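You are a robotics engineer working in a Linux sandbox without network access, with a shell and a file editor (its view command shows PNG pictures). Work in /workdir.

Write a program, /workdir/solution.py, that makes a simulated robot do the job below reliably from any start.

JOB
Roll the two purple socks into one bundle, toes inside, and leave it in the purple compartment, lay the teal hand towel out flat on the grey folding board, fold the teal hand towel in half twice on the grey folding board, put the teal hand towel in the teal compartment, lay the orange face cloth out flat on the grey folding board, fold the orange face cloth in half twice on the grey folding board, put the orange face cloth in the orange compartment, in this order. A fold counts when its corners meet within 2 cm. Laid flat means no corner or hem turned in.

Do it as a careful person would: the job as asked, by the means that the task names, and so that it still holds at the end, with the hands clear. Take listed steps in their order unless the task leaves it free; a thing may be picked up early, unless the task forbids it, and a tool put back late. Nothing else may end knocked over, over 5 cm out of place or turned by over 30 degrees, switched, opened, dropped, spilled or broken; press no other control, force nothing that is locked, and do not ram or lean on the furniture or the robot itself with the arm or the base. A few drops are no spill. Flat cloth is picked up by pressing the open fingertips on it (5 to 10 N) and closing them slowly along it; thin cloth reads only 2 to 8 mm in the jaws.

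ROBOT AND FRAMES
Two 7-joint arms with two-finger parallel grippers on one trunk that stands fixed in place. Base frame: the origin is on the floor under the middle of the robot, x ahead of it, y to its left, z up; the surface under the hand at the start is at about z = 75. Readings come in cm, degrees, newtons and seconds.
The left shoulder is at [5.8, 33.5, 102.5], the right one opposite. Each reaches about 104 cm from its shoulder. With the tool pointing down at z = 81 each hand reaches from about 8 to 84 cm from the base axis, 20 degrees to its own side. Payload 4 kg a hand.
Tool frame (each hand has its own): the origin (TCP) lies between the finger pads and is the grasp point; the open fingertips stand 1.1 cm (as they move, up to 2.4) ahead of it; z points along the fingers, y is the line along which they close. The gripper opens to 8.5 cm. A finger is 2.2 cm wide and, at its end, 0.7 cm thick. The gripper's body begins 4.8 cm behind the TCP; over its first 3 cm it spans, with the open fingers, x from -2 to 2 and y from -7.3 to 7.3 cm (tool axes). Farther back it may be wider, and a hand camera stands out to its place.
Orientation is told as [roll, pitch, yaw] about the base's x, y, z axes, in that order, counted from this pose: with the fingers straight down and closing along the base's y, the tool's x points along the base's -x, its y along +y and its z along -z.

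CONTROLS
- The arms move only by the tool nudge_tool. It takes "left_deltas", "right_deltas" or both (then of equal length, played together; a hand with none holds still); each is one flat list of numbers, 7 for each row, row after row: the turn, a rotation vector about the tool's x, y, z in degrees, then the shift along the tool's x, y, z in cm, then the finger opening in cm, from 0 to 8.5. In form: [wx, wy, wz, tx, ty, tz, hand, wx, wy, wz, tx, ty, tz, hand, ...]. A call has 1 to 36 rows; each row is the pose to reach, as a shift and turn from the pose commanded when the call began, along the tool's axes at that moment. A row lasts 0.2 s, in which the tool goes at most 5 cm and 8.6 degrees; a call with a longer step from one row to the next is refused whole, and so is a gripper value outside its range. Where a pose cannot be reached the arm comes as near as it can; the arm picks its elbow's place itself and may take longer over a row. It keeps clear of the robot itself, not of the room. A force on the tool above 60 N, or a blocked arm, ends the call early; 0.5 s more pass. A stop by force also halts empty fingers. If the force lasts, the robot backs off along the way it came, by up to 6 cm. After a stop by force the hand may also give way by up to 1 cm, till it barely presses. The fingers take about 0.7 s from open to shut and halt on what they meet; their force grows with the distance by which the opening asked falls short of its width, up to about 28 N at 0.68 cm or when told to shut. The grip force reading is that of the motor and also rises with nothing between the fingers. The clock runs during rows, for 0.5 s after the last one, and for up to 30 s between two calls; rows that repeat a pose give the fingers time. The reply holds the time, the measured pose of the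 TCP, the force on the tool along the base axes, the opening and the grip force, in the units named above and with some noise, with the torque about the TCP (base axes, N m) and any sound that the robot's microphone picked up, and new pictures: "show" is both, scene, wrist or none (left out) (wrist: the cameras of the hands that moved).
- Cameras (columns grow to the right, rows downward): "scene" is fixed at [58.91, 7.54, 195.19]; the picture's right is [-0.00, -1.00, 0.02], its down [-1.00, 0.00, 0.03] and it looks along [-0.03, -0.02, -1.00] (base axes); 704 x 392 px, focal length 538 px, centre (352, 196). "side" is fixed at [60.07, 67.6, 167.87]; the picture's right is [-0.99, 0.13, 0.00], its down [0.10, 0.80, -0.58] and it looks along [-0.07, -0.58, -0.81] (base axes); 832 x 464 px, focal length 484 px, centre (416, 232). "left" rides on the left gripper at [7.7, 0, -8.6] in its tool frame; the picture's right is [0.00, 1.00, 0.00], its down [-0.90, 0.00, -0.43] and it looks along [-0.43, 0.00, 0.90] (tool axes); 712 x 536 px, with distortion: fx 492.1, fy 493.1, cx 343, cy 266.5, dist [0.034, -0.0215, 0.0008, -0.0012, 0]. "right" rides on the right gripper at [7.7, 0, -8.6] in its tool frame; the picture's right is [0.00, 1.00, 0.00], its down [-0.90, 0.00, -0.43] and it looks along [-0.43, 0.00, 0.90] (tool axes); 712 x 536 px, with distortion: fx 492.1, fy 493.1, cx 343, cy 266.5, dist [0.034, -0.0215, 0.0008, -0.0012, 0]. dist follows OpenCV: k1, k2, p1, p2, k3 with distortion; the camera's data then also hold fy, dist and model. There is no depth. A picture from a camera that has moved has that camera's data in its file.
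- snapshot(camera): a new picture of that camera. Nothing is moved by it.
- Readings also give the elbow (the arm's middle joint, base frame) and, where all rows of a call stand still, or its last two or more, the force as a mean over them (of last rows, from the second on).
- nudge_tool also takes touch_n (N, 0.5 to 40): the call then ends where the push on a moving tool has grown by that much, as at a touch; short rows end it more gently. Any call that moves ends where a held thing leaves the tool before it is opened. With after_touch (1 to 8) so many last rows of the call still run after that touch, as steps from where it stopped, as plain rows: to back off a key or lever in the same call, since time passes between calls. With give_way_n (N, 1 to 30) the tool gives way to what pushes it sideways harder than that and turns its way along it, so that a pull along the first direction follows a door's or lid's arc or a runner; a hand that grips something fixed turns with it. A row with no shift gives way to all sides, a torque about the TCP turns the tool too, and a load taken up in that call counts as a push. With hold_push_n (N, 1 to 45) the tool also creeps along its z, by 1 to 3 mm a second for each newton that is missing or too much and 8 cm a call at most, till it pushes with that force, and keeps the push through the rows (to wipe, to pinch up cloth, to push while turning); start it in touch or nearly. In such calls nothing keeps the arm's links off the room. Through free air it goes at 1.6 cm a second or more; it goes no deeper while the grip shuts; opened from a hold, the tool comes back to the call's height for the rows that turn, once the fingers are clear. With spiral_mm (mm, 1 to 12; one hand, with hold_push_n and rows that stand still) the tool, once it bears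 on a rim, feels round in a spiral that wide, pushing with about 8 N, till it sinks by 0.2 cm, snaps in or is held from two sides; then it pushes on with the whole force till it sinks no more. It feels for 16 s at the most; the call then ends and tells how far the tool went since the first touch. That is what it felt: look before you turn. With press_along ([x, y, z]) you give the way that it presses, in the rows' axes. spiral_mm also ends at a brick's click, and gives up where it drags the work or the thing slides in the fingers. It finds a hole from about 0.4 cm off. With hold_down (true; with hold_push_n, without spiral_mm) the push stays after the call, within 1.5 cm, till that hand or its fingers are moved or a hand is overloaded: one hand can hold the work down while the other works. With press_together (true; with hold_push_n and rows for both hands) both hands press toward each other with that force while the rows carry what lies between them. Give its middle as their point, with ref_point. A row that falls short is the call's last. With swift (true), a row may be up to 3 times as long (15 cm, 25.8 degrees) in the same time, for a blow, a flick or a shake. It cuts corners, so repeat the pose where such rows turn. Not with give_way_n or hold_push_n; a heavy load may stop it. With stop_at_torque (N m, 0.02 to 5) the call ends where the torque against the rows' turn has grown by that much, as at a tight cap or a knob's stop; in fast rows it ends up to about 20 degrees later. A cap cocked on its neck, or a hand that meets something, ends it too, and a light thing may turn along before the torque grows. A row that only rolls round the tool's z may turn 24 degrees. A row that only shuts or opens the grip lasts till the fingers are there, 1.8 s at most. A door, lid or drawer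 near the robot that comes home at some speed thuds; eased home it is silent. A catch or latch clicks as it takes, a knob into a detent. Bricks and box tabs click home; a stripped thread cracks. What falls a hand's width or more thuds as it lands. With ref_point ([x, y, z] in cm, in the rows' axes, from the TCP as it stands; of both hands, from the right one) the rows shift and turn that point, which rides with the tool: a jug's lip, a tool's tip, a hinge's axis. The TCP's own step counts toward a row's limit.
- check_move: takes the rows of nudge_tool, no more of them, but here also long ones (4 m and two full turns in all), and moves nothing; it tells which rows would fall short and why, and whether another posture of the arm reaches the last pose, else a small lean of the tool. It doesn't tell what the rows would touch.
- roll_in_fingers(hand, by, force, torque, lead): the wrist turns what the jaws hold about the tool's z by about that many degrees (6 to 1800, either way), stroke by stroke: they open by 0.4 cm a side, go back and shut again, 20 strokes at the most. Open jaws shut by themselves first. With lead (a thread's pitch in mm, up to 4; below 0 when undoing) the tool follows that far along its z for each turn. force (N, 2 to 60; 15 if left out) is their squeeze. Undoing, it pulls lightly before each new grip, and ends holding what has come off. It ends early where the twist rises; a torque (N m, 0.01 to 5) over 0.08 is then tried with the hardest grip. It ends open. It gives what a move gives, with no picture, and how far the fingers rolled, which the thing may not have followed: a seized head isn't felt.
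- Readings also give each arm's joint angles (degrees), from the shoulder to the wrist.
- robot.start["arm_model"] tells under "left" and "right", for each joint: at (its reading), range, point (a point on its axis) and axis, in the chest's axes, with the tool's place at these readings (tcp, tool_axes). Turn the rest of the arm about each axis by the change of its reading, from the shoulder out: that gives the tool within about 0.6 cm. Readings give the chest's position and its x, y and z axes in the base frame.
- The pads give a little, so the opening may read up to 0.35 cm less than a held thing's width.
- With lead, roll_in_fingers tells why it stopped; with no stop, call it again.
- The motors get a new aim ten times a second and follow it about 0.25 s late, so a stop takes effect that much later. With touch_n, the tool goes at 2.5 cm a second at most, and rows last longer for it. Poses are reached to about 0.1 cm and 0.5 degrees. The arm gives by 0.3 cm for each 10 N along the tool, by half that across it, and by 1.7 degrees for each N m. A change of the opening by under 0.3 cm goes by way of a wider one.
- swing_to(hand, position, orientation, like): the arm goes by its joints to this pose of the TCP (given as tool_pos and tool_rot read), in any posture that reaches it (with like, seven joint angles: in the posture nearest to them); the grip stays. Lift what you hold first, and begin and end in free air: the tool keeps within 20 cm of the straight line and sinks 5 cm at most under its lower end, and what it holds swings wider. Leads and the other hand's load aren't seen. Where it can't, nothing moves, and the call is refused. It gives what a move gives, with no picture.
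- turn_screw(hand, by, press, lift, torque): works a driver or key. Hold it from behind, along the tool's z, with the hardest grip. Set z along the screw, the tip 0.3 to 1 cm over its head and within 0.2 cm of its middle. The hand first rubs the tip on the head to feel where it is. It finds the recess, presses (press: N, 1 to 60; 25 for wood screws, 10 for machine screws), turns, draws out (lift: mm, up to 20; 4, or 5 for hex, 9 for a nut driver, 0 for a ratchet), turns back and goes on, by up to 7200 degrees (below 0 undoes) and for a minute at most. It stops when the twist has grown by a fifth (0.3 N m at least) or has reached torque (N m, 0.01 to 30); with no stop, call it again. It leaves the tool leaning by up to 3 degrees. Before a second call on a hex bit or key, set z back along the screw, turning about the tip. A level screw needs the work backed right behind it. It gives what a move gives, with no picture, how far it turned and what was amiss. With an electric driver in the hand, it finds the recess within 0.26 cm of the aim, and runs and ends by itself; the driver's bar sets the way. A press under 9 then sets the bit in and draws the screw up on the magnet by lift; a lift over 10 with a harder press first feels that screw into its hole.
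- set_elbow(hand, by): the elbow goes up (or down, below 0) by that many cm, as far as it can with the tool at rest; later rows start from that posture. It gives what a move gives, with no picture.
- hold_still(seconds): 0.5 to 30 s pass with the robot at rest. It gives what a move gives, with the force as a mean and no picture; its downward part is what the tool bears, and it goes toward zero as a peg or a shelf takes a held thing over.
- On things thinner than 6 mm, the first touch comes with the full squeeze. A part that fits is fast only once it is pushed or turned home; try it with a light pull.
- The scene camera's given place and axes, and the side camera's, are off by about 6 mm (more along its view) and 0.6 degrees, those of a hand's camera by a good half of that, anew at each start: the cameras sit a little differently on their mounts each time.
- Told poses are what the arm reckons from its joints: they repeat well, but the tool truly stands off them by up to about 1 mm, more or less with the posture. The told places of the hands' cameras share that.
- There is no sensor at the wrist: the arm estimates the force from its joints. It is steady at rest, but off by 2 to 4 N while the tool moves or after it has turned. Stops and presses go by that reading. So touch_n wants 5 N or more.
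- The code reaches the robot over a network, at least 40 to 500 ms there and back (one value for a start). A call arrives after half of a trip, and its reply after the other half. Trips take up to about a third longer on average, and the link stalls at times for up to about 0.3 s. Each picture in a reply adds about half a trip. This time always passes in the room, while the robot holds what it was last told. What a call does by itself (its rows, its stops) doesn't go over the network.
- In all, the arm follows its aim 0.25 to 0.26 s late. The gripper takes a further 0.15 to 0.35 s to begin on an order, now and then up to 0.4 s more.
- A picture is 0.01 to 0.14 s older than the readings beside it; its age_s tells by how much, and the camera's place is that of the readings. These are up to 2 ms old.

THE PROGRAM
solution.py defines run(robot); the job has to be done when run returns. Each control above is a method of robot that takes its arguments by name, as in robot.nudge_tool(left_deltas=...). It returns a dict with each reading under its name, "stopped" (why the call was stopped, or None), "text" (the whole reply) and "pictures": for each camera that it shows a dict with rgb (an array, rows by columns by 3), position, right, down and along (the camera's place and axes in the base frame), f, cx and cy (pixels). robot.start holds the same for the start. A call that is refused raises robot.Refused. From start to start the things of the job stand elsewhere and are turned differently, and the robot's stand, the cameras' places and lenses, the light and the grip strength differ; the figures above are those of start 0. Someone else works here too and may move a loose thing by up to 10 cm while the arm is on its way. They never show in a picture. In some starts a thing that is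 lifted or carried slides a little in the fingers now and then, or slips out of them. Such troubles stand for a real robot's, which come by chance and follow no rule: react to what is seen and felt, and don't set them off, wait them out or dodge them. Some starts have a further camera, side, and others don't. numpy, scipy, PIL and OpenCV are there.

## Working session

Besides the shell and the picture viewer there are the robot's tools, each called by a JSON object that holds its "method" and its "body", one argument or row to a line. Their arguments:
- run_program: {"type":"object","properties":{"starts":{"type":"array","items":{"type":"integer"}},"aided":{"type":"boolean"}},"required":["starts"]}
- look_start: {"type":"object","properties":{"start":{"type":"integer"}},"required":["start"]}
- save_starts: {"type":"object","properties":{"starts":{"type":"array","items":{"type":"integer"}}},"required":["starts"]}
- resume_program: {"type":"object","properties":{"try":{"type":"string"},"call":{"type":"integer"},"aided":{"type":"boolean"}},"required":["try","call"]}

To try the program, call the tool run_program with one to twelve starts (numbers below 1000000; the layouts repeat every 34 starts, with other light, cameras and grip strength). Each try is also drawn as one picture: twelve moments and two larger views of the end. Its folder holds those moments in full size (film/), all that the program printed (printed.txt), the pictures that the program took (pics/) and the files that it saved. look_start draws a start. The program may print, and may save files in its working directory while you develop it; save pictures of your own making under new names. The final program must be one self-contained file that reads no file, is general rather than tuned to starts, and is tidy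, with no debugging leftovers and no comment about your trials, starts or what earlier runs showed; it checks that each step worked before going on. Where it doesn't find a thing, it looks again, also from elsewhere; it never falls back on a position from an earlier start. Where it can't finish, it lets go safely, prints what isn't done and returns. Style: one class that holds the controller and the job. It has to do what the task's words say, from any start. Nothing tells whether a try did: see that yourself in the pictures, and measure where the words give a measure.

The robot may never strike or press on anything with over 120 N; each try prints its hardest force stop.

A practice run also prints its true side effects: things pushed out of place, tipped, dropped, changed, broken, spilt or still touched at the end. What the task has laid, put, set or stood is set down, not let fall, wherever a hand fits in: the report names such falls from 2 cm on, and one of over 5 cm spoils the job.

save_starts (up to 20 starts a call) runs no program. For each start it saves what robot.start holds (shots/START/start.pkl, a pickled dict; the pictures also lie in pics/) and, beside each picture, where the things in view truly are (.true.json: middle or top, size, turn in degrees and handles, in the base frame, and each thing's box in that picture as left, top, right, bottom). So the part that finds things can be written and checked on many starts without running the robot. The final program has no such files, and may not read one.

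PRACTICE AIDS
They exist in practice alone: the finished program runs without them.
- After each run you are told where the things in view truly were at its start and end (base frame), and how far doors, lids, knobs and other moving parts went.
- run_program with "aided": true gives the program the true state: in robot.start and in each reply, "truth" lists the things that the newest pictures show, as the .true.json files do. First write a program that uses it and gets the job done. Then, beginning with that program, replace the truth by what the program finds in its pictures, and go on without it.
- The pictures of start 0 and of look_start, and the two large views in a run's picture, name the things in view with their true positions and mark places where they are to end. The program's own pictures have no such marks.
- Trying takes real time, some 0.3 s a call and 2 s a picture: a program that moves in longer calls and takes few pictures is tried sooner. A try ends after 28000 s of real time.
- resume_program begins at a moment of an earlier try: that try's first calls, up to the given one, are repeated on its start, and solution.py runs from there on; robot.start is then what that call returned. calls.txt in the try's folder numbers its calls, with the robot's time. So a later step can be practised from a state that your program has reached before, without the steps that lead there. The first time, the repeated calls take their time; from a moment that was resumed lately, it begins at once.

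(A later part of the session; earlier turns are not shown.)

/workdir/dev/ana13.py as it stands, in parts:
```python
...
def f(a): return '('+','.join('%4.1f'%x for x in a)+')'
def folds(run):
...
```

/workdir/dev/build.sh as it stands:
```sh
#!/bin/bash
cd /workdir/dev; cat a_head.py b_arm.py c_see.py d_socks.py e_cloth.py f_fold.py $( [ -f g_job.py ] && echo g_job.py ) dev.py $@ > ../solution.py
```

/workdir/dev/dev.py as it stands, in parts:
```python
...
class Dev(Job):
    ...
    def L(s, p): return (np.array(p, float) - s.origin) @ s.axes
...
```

```bash
cd /workdir/dev; cat > ana14.py <<'E'
from ana13 import *
R=[]
for d,name,E in folds(sys.argv[1]):
    T=[x for x in E if x['stage']=='f2']; g=lambda t:[x for x in T if x['tag']==t]
    if not(g('pinched') and g('put') and g('packet')): continue
    F=[x for x in E if x['tag']=='first'][-1]; b=F['c']; est=np.c_[np.array(F['est']).reshape(4,2),np.zeros(4)]; pi,la,pu,af=g('pinched')[-1],g('late')[0],g('put')[0],g('packet')[0]; h='left'
    n=b[0]-b[1]; n[2]=0; n/=np.linalg.norm(n); a=np.cross(n,[0,0,1]); L=lambda q:np.array([q@a,q@n])
    gp=np.array(pi['tips'][h]); q=np.array(pu['tips'][h]); c=af['c']
    o4,o3=L(b[0]-gp),L(b[3]-gp); r4=L(c[0]-q)-o4*[1,-1]; r3=L(c[3]-q)-o3*[1,-1]
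    comp=np.clip(6.5*(.68-la['opening'][h]),-.3,1.6); mid=L(c[0]+c[3]-c[1]-c[2])/2
    e=np.array(af['est']) if af['est'] is not None else np.zeros((4,3))
    sp=lambda c:np.linalg.norm(c[:,None,:2]-c[None,:,:2],axis=-1).max()
    R.append((name[2],la['opening'][h],name,'o%.2f'%pi['opening'][h],'%.2f c%4.1f'%(la['opening'][h],comp),'off4',f(o4),'off3',f(o3),'r4',f(r4),'r3',f(r3),'L12mv',f(L(c[1]+c[2]-b[1]-b[2])/2),'estR',f(L(est[2]+est[3]-b[1]-b[2])/2),'estL',f(L(est[0]+est[1]-b[0]-b[3])/2),'mid',f(mid),'top err',f(L(e[3]-c[0])),'gap %.1f/%.1f'%(sp(e),sp(c))))
for r in sorted(R): print(*r[2:])
E
python3 ana14.py 014; grep -n -B1 -A12 'MOVED' ../runs/014_start79/log.txt | sed -n 1,40p | cut -c1-210
```

```text
87o054 o0.60 0.44 c 1.6 off4 (-3.0, 3.1) off3 (-3.2, 2.0) r4 (-0.7, 1.7) r3 ( 0.6,-1.6) L12mv (-0.0, 0.0) estR ( 0.1, 0.2) estL ( 0.0,-0.1) mid ( 0.1,-0.5) top err (-0.2, 0.1) gap 2.2/2.5
89o067 o0.60 0.52 c 1.0 off4 (-2.9, 3.6) off3 (-3.0, 2.2) r4 (-0.6, 1.6) r3 ( 0.0,-1.0) L12mv ( 0.0,-0.0) estR ( 0.4,-0.2) estL (-0.2, 0.0) mid ( 0.1,-0.6) top err (-0.2, 0.2) gap 1.3/2.0
86o036 o0.64 0.59 c 0.6 off4 (-3.2, 3.2) off3 (-3.2, 2.6) r4 ( 0.1, 1.1) r3 ( 0.0,-1.0) L12mv (-0.0, 0.0) estR (-0.1, 0.2) estL (-0.1, 0.1) mid (-0.1, 0.3) top err (-0.1,-0.3) gap 1.3/1.5
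84o059 o0.69 0.64 c 0.3 off4 (-3.2, 3.8) off3 (-3.1, 3.1) r4 (-0.6, 1.9) r3 (-0.4,-0.8) L12mv (-0.3,-0.1) estR (-0.3, 0.5) estL ( 0.2,-0.1) mid (-0.6, 0.8) top err (-0.3,-0.3) gap 2.1/2.2
86o009 o0.73 0.64 c 0.3 off4 (-3.1, 3.2) off3 (-3.0, 2.4) r4 (-0.2, 0.0) r3 (-0.1,-1.5) L12mv (-0.1,-0.1) estR ( 0.0, 0.1) estL ( 0.1, 0.2) mid (-0.0,-0.3) top err (-0.3,-0.2) gap 1.5/1.0
86o062 o0.77 0.68 c 0.0 off4 (-3.2, 3.7) off3 (-2.6, 2.7) r4 (-0.8, 3.1) r3 ( 0.2,-1.2) L12mv ( 0.0,-0.1) estR (-0.1,-0.1) estL (-0.1,-0.1) mid (-0.2, 1.0) top err (-0.2,-0.3) gap 3.1/3.7
86o083 o0.73 0.68 c 0.0 off4 (-2.9, 3.3) off3 (-3.1, 2.6) r4 ( 0.3, 0.5) r3 ( 0.5,-1.3) L12mv (-0.0,-0.1) estR ( 0.1,-0.2) estL (-0.3, 0.0) mid ( 0.5, 0.0) top err ( 0.1,-0.2) gap 0.9/1.1
87o023 o0.73 0.68 c 0.0 off4 (-3.2, 3.4) off3 (-3.3, 2.4) r4 ( 0.0, 0.4) r3 ( 0.5,-1.9) L12mv (-0.2, 0.1) estR (-0.1,-0.0) estL ( 0.0, 0.0) mid ( 0.1,-0.2) top err (-0.0, 0.1) gap 1.1/1.4
80o035 o0.97 0.69 c-0.1 off4 (-3.3, 3.4) off3 (-3.3, 2.4) r4 ( 0.1, 0.6) r3 ( 0.3,-1.0) L12mv (-0.2,-0.1) estR ( 0.1,-1.1) estL ( 0.1, 0.1) mid ( 0.1,-0.5) top err (-0.3,-0.2) gap 1.2/2.5
89o009 o0.80 0.72 c-0.3 off4 (-3.7, 3.4) off3 (-3.2, 2.6) r4 ( 0.3, 0.3) r3 (-0.0,-0.9) L12mv (-0.2,-0.0) estR (-0.2, 0.2) estL ( 0.4,-0.0) mid (-0.3, 0.6) top err (-0.1, 0.1) gap 1.1/1.3
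84o011 o0.76 0.76 c-0.3 off4 (-3.8, 3.6) off3 (-3.2, 2.8) r4 (-0.3, 0.7) r3 ( 0.2,-1.8) L12mv ( 0.1,-0.1) estR (-0.3,-0.8) estL ( 0.4,-0.1) mid (-0.8,-0.9) top err (-0.2,-0.0) gap 1.7/2.3
89o037 o0.80 0.76 c-0.3 off4 (-3.2, 3.5) off3 (-2.9, 2.3) r4 ( 0.2, 0.6) r3 ( 0.4,-1.9) L12mv (-0.0,-0.1) estR ( 0.0, 0.3) estL (-0.1,-0.0) mid ( 0.3, 0.6) top err (-0.1, 0.2) gap 1.4/1.6
84o039 o0.85 0.85 c-0.3 off4 (-3.8, 2.8) off3 (-3.2, 3.0) r4 ( 0.2, 0.2) r3 ( 0.9,-1.8) L12mv (-0.1,-0.1) estR ( 0.2,-0.1) estL ( 0.5, 0.2) mid ( 0.4, 0.3) top err (-0.3,-0.2) gap 1.9/2.5
80o066 o1.03 1.03 c-0.3 off4 (-3.7, 3.3) off3 (-2.7, 3.2) r4 (-0.4, 0.4) r3 ( 0.6,-1.7) L12mv (-0.2,-0.0) estR (-0.0,-0.4) estL ( 0.1,-0.0) mid ( 0.1,-0.4) top err (-0.2,-0.2) gap 2.1/2.8
82t030 o0.68 0.43 c 1.6 off4 (-2.3, 2.5) off3 (-3.2, 1.4) r4 ( 0.4, 1.1) r3 ( 0.5,-1.6) L12mv ( 0.0,-0.0) estR (-0.1,-0.4) estL (-0.5, 0.3) mid ( 0.4,-0.9) top err (-0.2,-0.3) gap 1.7/2.2
83t008 o0.63 0.48 c 1.3 off4 (-3.1, 3.4) off3 (-3.1, 2.3) r4 ( 0.2, 1.4) r3 ( 1.2,-1.6) L12mv (-0.3,-0.0) estR ( 0.0,-0.1) estL (-0.2,-0.1) mid ( 0.7,-1.1) top err (-0.4, 0.0) gap 2.4/3.1
83t053 o0.51 0.48 c 1.3 off4 (-3.2, 3.5) off3 (-3.4, 3.0) r4 ( 0.3, 1.9) r3 ( 0.3,-0.6) L12mv ( 0.0,-0.0) estR (-0.2,-0.0) estL (-0.1, 0.1) mid (-0.1,-0.5) top err (-0.3,-0.0) gap 2.0/2.0
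88t043 o0.51 0.48 c 1.3 off4 (-2.8, 3.4) off3 (-2.9, 2.1) r4 (-0.6, 1.7) r3 (-0.1,-1.2) L12mv (-0.4,-0.1) estR ( 0.5, 0.2) estL (-0.1,-0.2) mid ( 0.6,-0.3) top err (-0.1, 0.0) gap 2.1/1.7
90t016 o0.51 0.48 c 1.3 off4 (-0.8, 3.4) off3 (-3.3, 3.0) r4 ( 0.0, 0.5) r3 ( 0.3,-1.3) L12mv (-0.1,-0.0) estR ( 0.0,-0.0) estL (-1.4, 0.0) mid ( 1.1,-1.3) top err (-0.2, 0.1) gap 3.0/2.6
90t062 o0.51 0.48 c 1.3 off4 (-3.3, 3.6) off3 (-3.7, 2.8) r4 ( 0.4, 1.7) r3 ( 0.3,-0.9) L12mv (-0.0,-0.1) estR (-0.3,-0.2) estL (-0.1,-0.0) mid (-0.4,-0.9) top err (-0.3,-0.0) gap 1.8/2.2
83t029 o0.57 0.51 c 1.1 off4 (-3.3, 2.6) off3 (-3.0, 2.5) r4 (-0.6, 1.7) r3 (-0.1,-1.0) L12mv (-0.3,-0.2) estR (-0.4, 0.0) estL ( 0.1, 0.2) mid (-0.5, 0.5) top err (-0.4,-0.3) gap 2.7/2.7
88t015 o0.57 0.51 c 1.1 off4 (-4.1, 3.0) off3 (-3.6, 2.8) r4 (-0.1, 1.1) r3 ( 0.5,-1.4) L12mv ( 0.0, 0.1) estR (-0.2,-0.1) estL ( 0.5,-0.0) mid (-0.8,-0.9) top err (-0.1,-0.2) gap 2.2/2.6
85t028 o0.59 0.55 c 0.8 off4 (-3.7, 2.9) off3 (-2.9, 2.1) r4 (-0.0,-0.3) r3 ( 0.4,-1.8) L12mv (-0.1,-0.0) estR ( 0.2, 0.2) estL ( 0.2, 0.2) mid ( 0.1,-0.8) top err (-0.3,-0.1) gap 1.6/1.6
85t017 o0.64 0.59 c 0.6 off4 (-3.4, 3.5) off3 (-3.0, 2.7) r4 ( 0.2, 0.2) r3 ( 0.6,-1.9) L12mv ( 0.0,-0.1) estR ( 0.0,-0.4) estL ( 0.0,-0.0) mid ( 0.2,-1.4) top err (-0.2,-0.2) gap 2.1/2.9
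79t016 o0.72 0.60 c 0.5 off4 (-3.2, 3.8) off3 (-3.2, 2.6) r4 ( 0.0, 0.3) r3 ( 0.2,-1.3) L12mv (-0.1,-0.2) estR ( 0.1,-0.2) estL ( 0.0,-0.3) mid ( 0.2,-1.1) top err (-0.2,-0.3) gap 1.7/1.7
82t014 o0.68 0.65 c 0.2 off4 (-3.3, 3.7) off3 (-2.7, 2.7) r4 (-0.8, 0.4) r3 ( 0.2,-1.6) L12mv (-0.2,-0.0) estR ( 0.2,-0.0) estL ( 0.0,-0.0) mid ( 0.1,-1.0) top err (-0.5,-0.3) gap 2.0/1.9
90t040 o0.75 0.65 c 0.2 off4 (-2.4, 2.9) off3 (-3.4, 1.5) r4 (-0.1, 1.4) r3 (-0.3,-1.4) L12mv (-0.2,-0.0) estR (-0.2, 0.1) estL (-0.3, 0.3) mid (-0.1, 1.3) top err (-0.3, 0.1) gap 2.3/2.5
81t018 o0.75 0.68 c 0.0 off4 (-1.9, 3.6) off3 (-2.9, 2.7) r4 ( 0.2, 0.1) r3 ( 0.1,-1.7) L12mv (-0.2,-0.2) estR ( 0.1,-0.3) estL (-0.8,-0.6) mid ( 1.0,-1.2) top err ( 0.1,-0.0) gap 2.5/1.8
82t061 o0.72 0.68 c 0.0 off4 (-3.2, 3.7) off3 (-2.7, 2.5) r4 ( 0.4,-0.1) r3 ( 0.9,-2.0) L12mv (-0.0, 0.0) estR (-0.2, 0.0) estL (-0.0, 0.0) mid ( 0.5,-0.9) top err (-0.5,-0.2) gap 1.9/2.2
85t042 o0.79 0.68 c 0.0 off4 (-3.2, 3.6) off3 (-3.4, 2.2) r4 (-0.2, 0.3) r3 ( 1.3,-3.2) L12mv (-0.1,-0.1) estR ( 0.2, 0.1) estL (-0.0, 0.0) mid ( 0.5,-1.2) top err ( 0.0,-0.2) gap 2.4/2.9
79-[188.7 1407 #61]  . nudge swift,show 9 r [-7.9  5.1  8.4] F [1 1 1] o8.53 j 26,68,-46,37,42,84,118
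80:[188.7 1407 #61] MOVED
81-[188.7 1407 #61] TRUE moved d7 [[-10.0, 8.0, 2.3], [-2.8, 8.6, 2.8], [-1.8, 7.6, 0.2], [-9.9, 8.6, 0.1]] open 0.3 top 5.9
82-[188.7 1407 #61] TRUE moved d7 [[-11.7, 7.7, 1.6], [-4.5, 7.2, 2.4], [-3.4, 8.2, 0.7], [-10.8, 9.1, 0.8]] open 0.26 top 4.8
83-[188.7 1407 #61] PINCH FAILED
84-[192.4 1411 #62]  . nudge  7 r [-8.   5.1 14.4] F [ 2  0 -2] o8.53 j 28,65,-46,30,41,92,121
85-[195.0 1416 #63]  . nudge swift,show 9 l [-12.   36.2  27. ] F [ 1 -3 -3] o8.53 j -50,50,-71,65,22,88,81 9 r [-8.   1.9 20.9] F [ 3  2 -3] o8.53 j 14,45,-23,61,-5,62,61
86-[195.0 1416 #63] TRUE at d9 [[-10.0, 8.0, 2.3], [-2.8, 8.6, 2.8], [-1.8, 7.6, 0.2], [-9.9, 8.6, 0.1]] open 0.3 top 5.9
87-[195.0 1416 #63] TRUE at d9 [[-11.7, 7.7, 1.6], [-4.5, 7.2, 2.4], [-3.4, 8.2, 0.7], [-10.8, 9.1, 0.8]] open 0.26 top 4.8
88-[198.2 1420 #64]  . nudge swift 9 r [-8.   5.2  8.3] F [ 2  0 -2] o8.53 j 30,64,-25,38,23,79,124
89-[199.8 1431 #65]  . nudge  4 r [-8.   5.2  1.8] F [2 1 3] o8.53 j 30,68,-24,42,24,72,123
90-[206.2 1519 #66]  . nudge hold_push_n,show 13 r [-8.1  5.2  2.8] F [ 3 -1  5] o2.24 j 30,67,-24,43,24,72,122
91-[212.2 1632 #67]  . nudge  25 r [ -8.2 -48.3   2.3] F [ 0  5 12] o2.20 j -32,54,-36,83,35,54,165
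92-[216.9 1694 #68]  . nudge  7 r [ -8.2 -48.6   7.5] F [ 1 -1 -1] o7.04 j -33,49,-38,81,32,61,167
--
278-[519.1 2869 #169]  . nudge swift,show 9 l [-10.6  -7.4   9.9] F [ 2 -2  1] o4.76 j 60,43,31,89,-19,30,-14 9 r [  4.  -15.2   9.6] F [-3 -1  4] o4.84 j 10,70,-37,24,32,91,143
279:[519.1 2870 #169] MOVED
280-[519.1 2870 #169] TRUE moved d30 [[-5.9, -3.3, 0.9], [1.7, -5.6, 0.3], [-5.8, -22.3, 2.9], [7.7, -14.1, 8.2]] open 0.3 top 9.8
281-[519.1 2870 #169] PINCH FAILED
282-[520.9 2875 #170]  . nudge  1 l [-10.6  -7.4   9.9] F [ 2 -1  1] o4.76 j 60,43,31,89,-19,30,-14 1 r [  4.  -15.2   9.6] F [-3 -1  4] o4.84 j 10,70,-37,24,32,91,143
283-[524.0 2886 #171]  . nudge  7 l [-10.7  -7.4  15.9] F [ 1 -2  0] o4.48 j 62,38,34,86,-16,38,-15 7 r [  4.  -15.2  15.6] F [-3 -1  2] o4.48 j 14,70,-36,11,32,102,147
284-[527.2 2899 #172]  . nudge swift,show 9 l [-2.1 21.3 27.9] F [ 1 -3  1] o8.53 j -21,51,-51,46,12,88,76 9 r [ -2.  -21.1  27.9] F [ 0 -2  0] o8.48 j -5,42,-18,51,-12,83,82
285-[527.2 2899 #172] TRUE look d33 [[-5.6, -3.4, 0.8], [1.5, -5.5, 0.3], [-6.6, -23.9, 10.3], [2.1, -24.8, 27.2]] open 0.28 top 28.9
286-[527.2 2899 #172] NOTE sides [ 6.4 18.9  0.6 21. ] 115.16000000000003 [142.4  79.7  54.1  63.9] [-10.1  -5.1 -10.3 -11.5   7.9 -16.5   7.9 -15.9]
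287-[527.2 2899 #172] pair [-10.  -11.8] 0.68 True [  7.9 -16.3] 0.89 False False
288-[527.2 2899 #172] TRUE pair d33 [[-5.6, -3.4, 0.8], [1.5, -5.5, 0.3], [-6.6, -23.9, 10.3], [2.1, -24.8, 27.2]] open 0.28 top 28.9
289-[531.3 2914 #173]  . nudge swift 9 l [-9.3 -6.9  9.6] F [ 2 -1  0] o6.33 j 59,42,31,93,-24,23,-4 9 r [  3.8 -13.8   9.4] F [-4 -2  0] o6.36 j 14,67,-18,27,15,87,141
290-[533.9 2926 #174]  . nudge  4 l [-9.2 -7.   2.9] F [ 2 -2 -1] o6.33 j 55,49,24,95,-26,14,-2 4 r [  3.8 -13.6   3.1] F [-3  0 10] o6.40 j 14,70,-18,33,15,79,140
291-[544.9 3004 #175]  . nudge hold_push_n,show 13 l [-8.6 -7.8  2.9] F [-3 -6  8] o0.80 j 54,49,24,93,-27,14,-2 13 r [  3.6 -13.7   3.9] F [-1 -3  7] o1.28 j 14,69,-18,33,15,79,140
--
316-[595.1 3250 #191]  . nudge show 3 l [-12.2 -19.1   9.8] F [1 1 0] o4.84 j 40,46,-12,79,32,32,-40 3 r [  3.4 -24.    9.7] F [0 1 1] o4.88 j 3,69,-22,25,13,94,135
317:[595.1 3251 #191] MOVED
318-[595.1 3251 #191] TRUE moved d37 [[-6.9, -17.0, 0.9], [1.7, -15.0, 0.3], [-4.6, -25.3, 4.6], [6.9, -23.6, 8.9]] open 0.21 top 10.7
319-[595.1 3251 #191] PINCH FAILED
320-[596.9 3258 #192]  . nudge  1 l [-12.2 -19.1   9.8] F [ 1  1 -1] o4.84 j 40,46,-13,79,32,32,-40 1 r [  3.3 -24.    9.6] F [1 1 1] o4.88 j 3,69,-22,25,13,94,135
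321-[604.4 3290 #193]  . nudge  7 l [-12.2 -19.1  15.8] F [ 0 -1 -2] o4.52 j 39,42,-15,75,29,40,-36 7 r [  3.4 -24.   15.7] F [1 1 1] o4.48 j 5,69,-21,13,13,106,137
322-[607.9 3305 #194]  . nudge swift,show 9 l [-1.9 21.2 28. ] F [ 1  1 -2] o8.53 j -25,59,-78,45,36,93,66 9 r [ -2.  -21.2  27.9] F [ 2  2 -1] o8.53 j -7,43,-24,50,-8,83,79
323-[612.5 3320 #195]  . swing hand,position,orientation,like 0 l [-2.1 21.3 27.9] F [ 0  2 -1] o8.53 j -7,44,-7,47,-20,90,93
324-[613.7 3326 #196]  . nudge show 2 l [-2.  21.2 27.9] F [ 0  3 -2] o8.53 j -7,44,-7,47,-20,90,93 2 r [ -2.  -21.2  27.9] F [2 2 0] o8.53 j -8,43,-24,51,-8,83,80
325-[613.7 3327 #196] TRUE look d40 [[-6.7, -17.0, 0.9], [1.7, -15.0, 0.3], [-5.4, -26.8, 11.5], [2.0, -24.4, 27.5]] open 0.19 top 29.2
```

```bash
cd /workdir/dev; wc -c *.py build.sh; cat a_head.py b_arm.py
```

```text
  4963 a_head.py
   836 ana.py
  1113 ana10.py
  1113 ana11.py
  1024 ana12.py
  1933 ana13.py
  1251 ana14.py
  1602 ana2.py
  2489 ana3.py
   725 ana4.py
   608 ana5.py
  2548 ana6.py
  1953 ana7.py
  1082 ana8.py
  1636 ana9.py
 10193 b_arm.py
 15918 c_see.py
   970 crop.py
  1189 crop2.py
  1249 crop3.py
  7785 d_socks.py
  7247 dev.py
  5822 e10.py
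  1764 e11.py
  1708 e5.py
  3181 e6.py
  2073 e7.py
  2140 e8.py
 11723 e9.py
 13197 e_cloth.py
 12151 f_fold.py
  3765 fake.py
  1667 g_job.py
  1085 mk_table.py
   701 mont.py
   795 pinches.py
  1047 plans.py
   967 plot.py
  1069 sheet.py
  1413 sheet2.py
  1079 show_top.py
  1575 t_bin.py
  1590 t_bin2.py
  1221 t_bin3.py
  1391 t_choice.py
  1777 t_corner.py
  1312 t_corner2.py
  1050 t_corner3.py
  1035 t_end.py
  1002 t_fake.py
   916 t_fake2.py
   933 t_fake3.py
  1537 t_fake4.py
  1889 t_fit.py
  1892 t_fit2.py
  3788 t_fit3.py
   914 t_half.py
  1093 t_half2.py
  1649 t_half3.py
  1547 t_pair.py
   870 t_reach.py
  1410 t_set.py
   657 t_spot.py
  1161 t_stack.py
  2046 t_top.py
  1112 t_top2.py
  1280 t_top3.py
  3042 table.py
   427 truth.py
  2437 v1.py
  1434 v2.py
   158 build.sh
180919 total
"""Roll a pair of socks, fold two cloths and sort all three into their compartments.

All places are in the folding board's frame: the origin on the middle of its top,
u away from the robot, v to the left, z up, in cm.
"""
import re

import cv2
import numpy as np
from scipy import ndimage, optimize
from scipy.spatial.transform import Rotation

HANDS = ('left', 'right')
SIDE = {'left': 1, 'right': -1}
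OPEN = 8.5
UP = np.array([0.0, 0.0, 1.0])
DOWN = np.diag([-1.0, 1.0, -1.0])
CAMERA = np.array([7.7, 0.0, -8.6])
CAMERA_AIM = np.array([-0.43, 0.0, 0.903])
POSTURE = (0, 35, -20, 80, 0, 70)

MAT = (18.5, 21.45)
BACK = 19.6
FLOOR = -0.7
CLOTH_SIZE = {'teal': (39.5, 24.5), 'orange': (24.5, 24.5)}
TINT = {'purple': (0.21, 0.34), 'teal': (-0.44, -0.05), 'orange': (0.41, -0.55)}
PALER = {'purple': 0.5, 'teal': 0.36, 'orange': 0.6}
GAP_LIMITS = (1.5, 1.5, 1.6, 1.6, 1.7, 1.7, 1.8, 1.9, 2.0, 2.0)
HAND_HULL = ((0, 5.0, -6, 1.5), (0, -5.0, -6, 1.5), (7.7, 0, -9, 3.5), (0, 0, -14, 5.0), (0, 0, -31, 6.5))

CELL = 0.1
U, V = np.meshgrid(np.arange(24, -26, -CELL), np.arange(64, -64, -CELL), indexing='ij')
GRID = np.stack([U, V, 0 * U], -1)
ON_MAT = (np.abs(U) < MAT[0] - 0.6) & (np.abs(V) < MAT[1] - 0.6)
AT_BOARD = (np.abs(U) < MAT[0] + 5.5) & (np.abs(V) < MAT[1] + 3)


class GaveUp(Exception):
    pass


def vec(*values):
    return np.array(values, float)


def at(point, z):
    return vec(point[0], point[1], z)


def length(v):
    return float(np.linalg.norm(v))


def unit(v):
    return v / max(length(v), 1e-9)


def way(degrees):
    return vec(np.cos(np.radians(degrees)), np.sin(np.radians(degrees)), 0)


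def heading(v):
    return float(np.degrees(np.arctan2(v[1], v[0])))


def wrap(degrees, around=0.0, period=360.0):
    return (degrees - around + period / 2) % period - period / 2 + around


def turn(axis, degrees):
    return Rotation.from_rotvec(unit(axis) * np.radians(degrees)).as_matrix()


def tilt(toward, degrees):
    """The turn that makes downward fingers point toward a heading."""
    return turn(way(toward - 90), degrees)


def attitude(yaw, lean=0.0, toward=0.0):
    return tilt(toward, lean) @ turn(UP, yaw) @ DOWN


def angle_between(a, b):
    return float(np.degrees(Rotation.from_matrix(a.T @ b).magnitude()))


def tip_ahead(opening):
    return 2.4 - 1.3 * (opening / OPEN) ** 2


def over(tip, axes, opening):
    """The TCP that puts the fingertips' middle over tip and their lowest edge at its height."""
    low = 1.0 * abs(axes[2, 0]) + (opening / 2 + 0.6) * abs(axes[2, 1])
    return tip + low * UP - tip_ahead(opening) * axes[:, 2]


def cell(points):
    """The plan's rows and columns at these points."""
    return tuple(np.clip(np.round((GRID[0, 0, k] - points[..., k]) / CELL).astype(int), 0, U.shape[k] - 1) for k in (0, 1))


def disc(radius):
    size = 2 * round(radius / CELL) + 1
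    return cv2.getStructuringElement(cv2.MORPH_ELLIPSE, (size, size))


def morph(mask, how, radius):
    return cv2.morphologyEx(mask.astype('u1'), how, disc(radius)) > 0


def area(mask):
    return float(mask.sum()) * CELL ** 2


def blobs(mask, least):
    """The mask's connected parts of at least that area, holes filled, the largest first."""
    labels, count = ndimage.label(mask)
    sizes = np.bincount(labels.ravel(), minlength=count + 1)[1:] * CELL ** 2
    return [ndimage.binary_fill_holes(labels == k + 1) for k in np.argsort(-sizes) if sizes[k] >= least]


def resample(line, step):
    run = np.r_[0, np.cumsum(np.linalg.norm(np.diff(line, axis=0), axis=1))]
    return np.stack([np.interp(np.arange(0, run[-1], step), run, column) for column in line.T], -1)


def outline(mask):
    """The mask's rim, anticlockwise, one point a millimetre."""
    rim = max(cv2.findContours(mask.astype('u1'), cv2.RETR_EXTERNAL, cv2.CHAIN_APPROX_NONE)[0], key=len)[:, 0]
    rim = ndimage.gaussian_filter1d(GRID[rim[:, 1], rim[:, 0]], 1.5, axis=0, mode='wrap')
    rim = resample(np.vstack([rim, rim[:1]]), 0.1)
    return rim if np.cross(rim, np.roll(rim, -1, 0))[:, 2].sum() > 0 else rim[::-1]


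def box(mask):
    """The corners of a roughly oblong mask: near left, near right, far right, far left."""
    rim = outline(mask)
    yaw = wrap(cv2.minAreaRect(rim[:, :2].astype('f4'))[2], 0, 90)
    return np.array([rim[np.argmax(rim @ way(yaw + a))] + 0.15 * way(yaw + a) for a in (135, 225, 315, 45)])


def within(corners, margin):
    """The part of the plan that lies inside an oblong, by that margin."""
    sides = zip(corners, np.roll(corners, -1, 0))
    return np.min([(GRID - a) @ unit(np.cross(UP, b - a)) for a, b in sides], 0) > margin


def facing(corners, k):
    """The two directions in which an oblong's near corner k faces: toward the robot and to the side."""
    return np.array([unit(corners[:2].sum(0) - corners[2:].sum(0)), unit(corners[[k, 3 - k]].sum(0) - corners[[1 - k, 2 + k]].sum(0))])


def widest(points):
    return float(np.linalg.norm(points[:, None] - points, axis=-1).max())



class Job:
    def __init__(self, robot):
        self.robot = robot
        self.state = dict(robot.start)
        self.grip = {hand: OPEN for hand in HANDS}
        self.origin, self.axes = np.zeros(3), np.eye(3)
        self.mount = {hand: np.zeros(6) for hand in HANDS}
        self.white = {}
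        self.bins = {}
        self.last_held, self.missed = [], []
        self.alarmed = False

    # Arms

    def pos(self, hand):
        return self.axes.T @ (vec(*self.state[hand + '_tool_pos']) - self.origin)

    def rot(self, hand):
        told = Rotation.from_euler('xyz', self.state[hand + '_tool_rot'], degrees=True)
        return self.axes.T @ told.as_matrix() @ DOWN

    def tip(self, hand):
        return self.pos(hand) + tip_ahead(self.grip[hand]) * self.rot(hand)[:, 2]

    def holds(self, hand):
        return self.grip[hand] == 0 and self.state[hand + '_opening'] > 0.09

    def local(self, *point):
        return self.axes.T @ (vec(*point) - self.origin)

    def shoulder(self, hand):
        return self.local(6.0, 33.5 * SIDE[hand], 102.5)

    def nearer_hand(self, *points):
        return min(HANDS, key=lambda hand: max(length(p - self.shoulder(hand)) for p in points))

    def wrist_yaw(self, hand, yaw, period=360.0):
        """The yaw that equals this one and lies in the middle of what the wrist can turn."""
        middle = 150 if period == 360 else 75
        return wrap(yaw, middle * SIDE[hand] - heading(self.axes[:, 0]), period)

    def reaches(self, hand, point, axes):
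        """Whether the arm gets there: elbow up, wrist neither straight nor at its stop, hand clear of the wall."""
        if any(point[0] + axes[0] @ ball[:3] + ball[3] > BACK for ball in HAND_HULL):
            return False
        arm = point - 31.0 * axes[:, 2] - self.shoulder(hand)
        span = length(arm)
        if not 30 < span < 71.5 or length(arm - 42 * UP) < 37:
            return False
        along = arm / span
        rise = unit(UP - along * along[2])
        bend = np.arccos((span ** 2 + 31.4 ** 2 - 42.1 ** 2) / (2 * span * 31.4))
        forearm = along * np.cos(bend) - rise * np.sin(bend)
        beneath = -along * np.sin(bend) - rise * np.cos(bend)
        return forearm @ axes[:, 2] > -0.3 and beneath @ axes[:, 2] > 0.2

    def fit(self, hand, tip, axes, opening=0.0):
        """A pose with the fingertips at tip, leaning only as far from axes as the arm's reach demands."""
        outward = heading(tip - self.shoulder(hand))
        for lean in range(0, 64, 2):
            leans = [turn(axes[:, 1], s * lean) for s in (1, -1)] + [tilt(outward, s * max(lean - 8, 0)) for s in (1, -1)]
            for option in leans:
                pose = over(tip, option @ axes, opening), option @ axes
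                if self.reaches(hand, *pose):
                    return pose
        axes = tilt(outward, 50) @ axes
        return over(tip, axes, opening), axes

    def call(self, name, **args):
        reply = getattr(self.robot, name)(**args)
        self.state.update(reply, pictures=reply.get('pictures') or {})
        return reply

    def move(self, paths, step=4.6, spin=8.2, show=None, retries=3, **options):
        """Take the hands through their waypoints (position, axes, opening; None or nothing keeps one)."""
        now = {h: (self.pos(h), self.rot(h), self.grip[h]) for h in paths}
        base, rows = dict(now), {h: [] for h in paths}
        for k in range(max(map(len, paths.values()))):
            goal, count = {}, 1
            for h, path in paths.items():
                given = (tuple(path[k]) if k < len(path) else ()) + (None,) * 3
                goal[h] = tuple(old if new is None else new for old, new in zip(now[h], given))
                count = max(count, length(goal[h][0] - now[h][0]) / step, angle_between(now[h][1], goal[h][1]) / spin)
            count = int(np.ceil(count - 1e-6))
            for h in paths:
                (p0, r0, g0), (p1, r1, g1) = now[h], goal[h]
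                swing = Rotation.from_matrix(r0.T @ r1).as_rotvec()
                for f in np.arange(1, count + 1) / count:
                    rows[h].append((p0 + f * (p1 - p0), r0 @ Rotation.from_rotvec(f * swing).as_matrix(), g0 + f * (g1 - g0)))
            now = goal
        total, first = len(next(iter(rows.values()))), 0
        while first < total:
            last = first + 1
            while last < min(total, first + 36) and all(angle_between(base[h][1], rows[h][last][1]) < 170 for h in paths):
                last += 1
            args = dict(options, show=show) if show and last == total else dict(options)
            for h in paths:
                p0, r0, _ = base[h]
                flat = []
                for p, r, g in rows[h][first:last]:
                    flat += [*Rotation.from_matrix(r0.T @ r).as_rotvec(degrees=True), *(r0.T @ (p - p0)), np.clip(g, 0, OPEN)]
                args[h + '_deltas'] = [round(float(x), 4) for x in flat]
                base[h] = rows[h][last - 1]
                self.grip[h] = base[h][2]
            try:
                stopped = self.call('nudge_tool', **args)['stopped']
            except self.robot.Refused:
                self.call('hold_still', seconds=0.5)
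                return False
            if stopped:
                row = re.search(r'row (\d+)', stopped)
                done = min(first + int(row.group(1)), last) - 1 if row else first
                for h in paths:
                    self.grip[h] = rows[h][done][2]
                if 'left the tool' not in stopped or not retries:
                    return False
                rest = {h: rows[h][done:] for h in paths}
                if 'hold_push_n' in options:
                    rest = {h: [(at(p, self.pos(h)[2]), r, g) for p, r, g in rest[h]] for h in paths}
                return self.move(rest, step * 1.02, spin * 1.02, show, retries - 1, **options)
            if any(length(self.pos(h) - base[h][0]) > 2.5 for h in paths):
                return False
            first = last
        return True

    def swing(self, hand, point, axes):
        """Go by the joints to a pose, in the posture that leaves the arm the most room."""
        world = self.axes @ axes
        yaw = wrap(heading(world[:, 1]) - 90, 150 * SIDE[hand])
        try:
            self.call('swing_to', hand=hand, position=(self.axes @ point + self.origin).tolist(),
                      orientation=Rotation.from_matrix(world @ DOWN).as_euler('xyz', degrees=True).tolist(),
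                      like=[*POSTURE, 150 - yaw * SIDE[hand]])
        except self.robot.Refused:
            return False
        return True

    def wound_up(self, hand):
        joints = self.state[hand + '_joint angles']
        yaw = wrap(heading((self.axes @ self.rot(hand))[:, 1]) - 90, 150 * SIDE[hand])
        return (abs(joints[2] - POSTURE[2]) > 55 or abs(joints[4]) > 80 or joints[5] < 0
                or abs(joints[6] + yaw * SIDE[hand] - 150) > 130)

    def travel(self, poses, clear=11.0, show=None):
        """Bring empty hands to these poses (position, axes, opening), passing well above the table."""
        paths = {}
        for h, (point, axes, opening) in poses.items():
            here, held = self.pos(h), self.rot(h)
            start, end = at(here, max(here[2], clear)), at(point, max(point[2], clear))
            yaws = [self.wrist_yaw(h, heading(r[:, 1]) - 90) for r in (held, axes)]
            half = (yaws[1] - yaws[0]) / 2
            one, other = turn(UP, half) @ held, turn(UP, -half) @ axes
            upright = Rotation.from_matrix([one, other]).mean().as_matrix()
            aim = unit(held[:, 2] + axes[:, 2])
            normal = np.cross(upright[:, 2], aim)
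            midway = turn(normal + 1e-9, np.degrees(np.arcsin(min(length(normal), 1)))) @ upright
            paths[h] = [(start,), ((start + end) / 2, midway, opening), (end, axes), (point,), ()]
        arrived = self.move(paths, step=9, spin=17, swift=True, show=show)
        astray = [h for h in poses if self.wound_up(h) or length(self.pos(h) - poses[h][0]) > 1
                  or angle_between(self.rot(h), poses[h][1]) > 4]
        if astray or not arrived:
            for h in astray:
                if self.pos(h)[2] < clear + 4:
                    self.move({h: [(at(self.pos(h), clear + 4),)]})
                self.swing(h, at(poses[h][0], max(poses[h][0][2], clear + 4)), poses[h][1])
            arrived = self.move({h: [poses[h], ()] for h in poses}, show=show)
        return arrived

    def pinch(self, grips, watch=None, push=7.5):
        """Press the open fingertips on cloth and close them; grips: tip, axes, opening and a shift while closing.

        With watch (colour, mask) it first looks whether the thing still lies as it was seen, unless it has just been seen anew.
        """
        poses = {h: self.fit(h, tip, axes, width) for h, (tip, axes, width, _) in grips.items()}
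        watch = None if self.alarmed else watch
        if not self.travel({h: (p + 7 * UP, r, grips[h][2]) for h, (p, r) in poses.items()}, show='wrist' if watch else None):
            return False
        self.alarmed = bool(watch) and self.moved(list(grips), *watch)
        if self.alarmed:
            return False
        if not self.move({h: [(p + 2 * UP,), (p + 0.9 * UP,), (p + 0.3 * UP,)] for h, (p, r) in poses.items()}, step=3):
            return False
        paths = {}
        for h, (_, _, width, shift) in grips.items():
            shift = shift if length(shift) else 0.35 * poses[h][1][:, 0]
            closing = [(self.pos(h) + f * shift, None, (1 - f) * width) for f in np.arange(1, 8) / 7]
            paths[h] = [()] * 4 + closing + [()] * 2
        self.move(paths, hold_push_n=push, show='wrist')
        return all(self.holds(h) for h in grips)

    def let_go(self, hands, width=3.0, shift=0 * UP, away=0 * UP):
        """Open while shifting, slide off and rise."""
        paths = {}
        for h in hands:
            p = self.pos(h) + shift
            paths[h] = [(p - shift / 2, None, width / 2), (p, None, width), (), (), (p + away + 0.6 * UP,), (p + 1.2 * away + 3 * UP,),
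                        (p + 1.2 * away + 6 * UP,)]
        self.move(paths, step=3)
```

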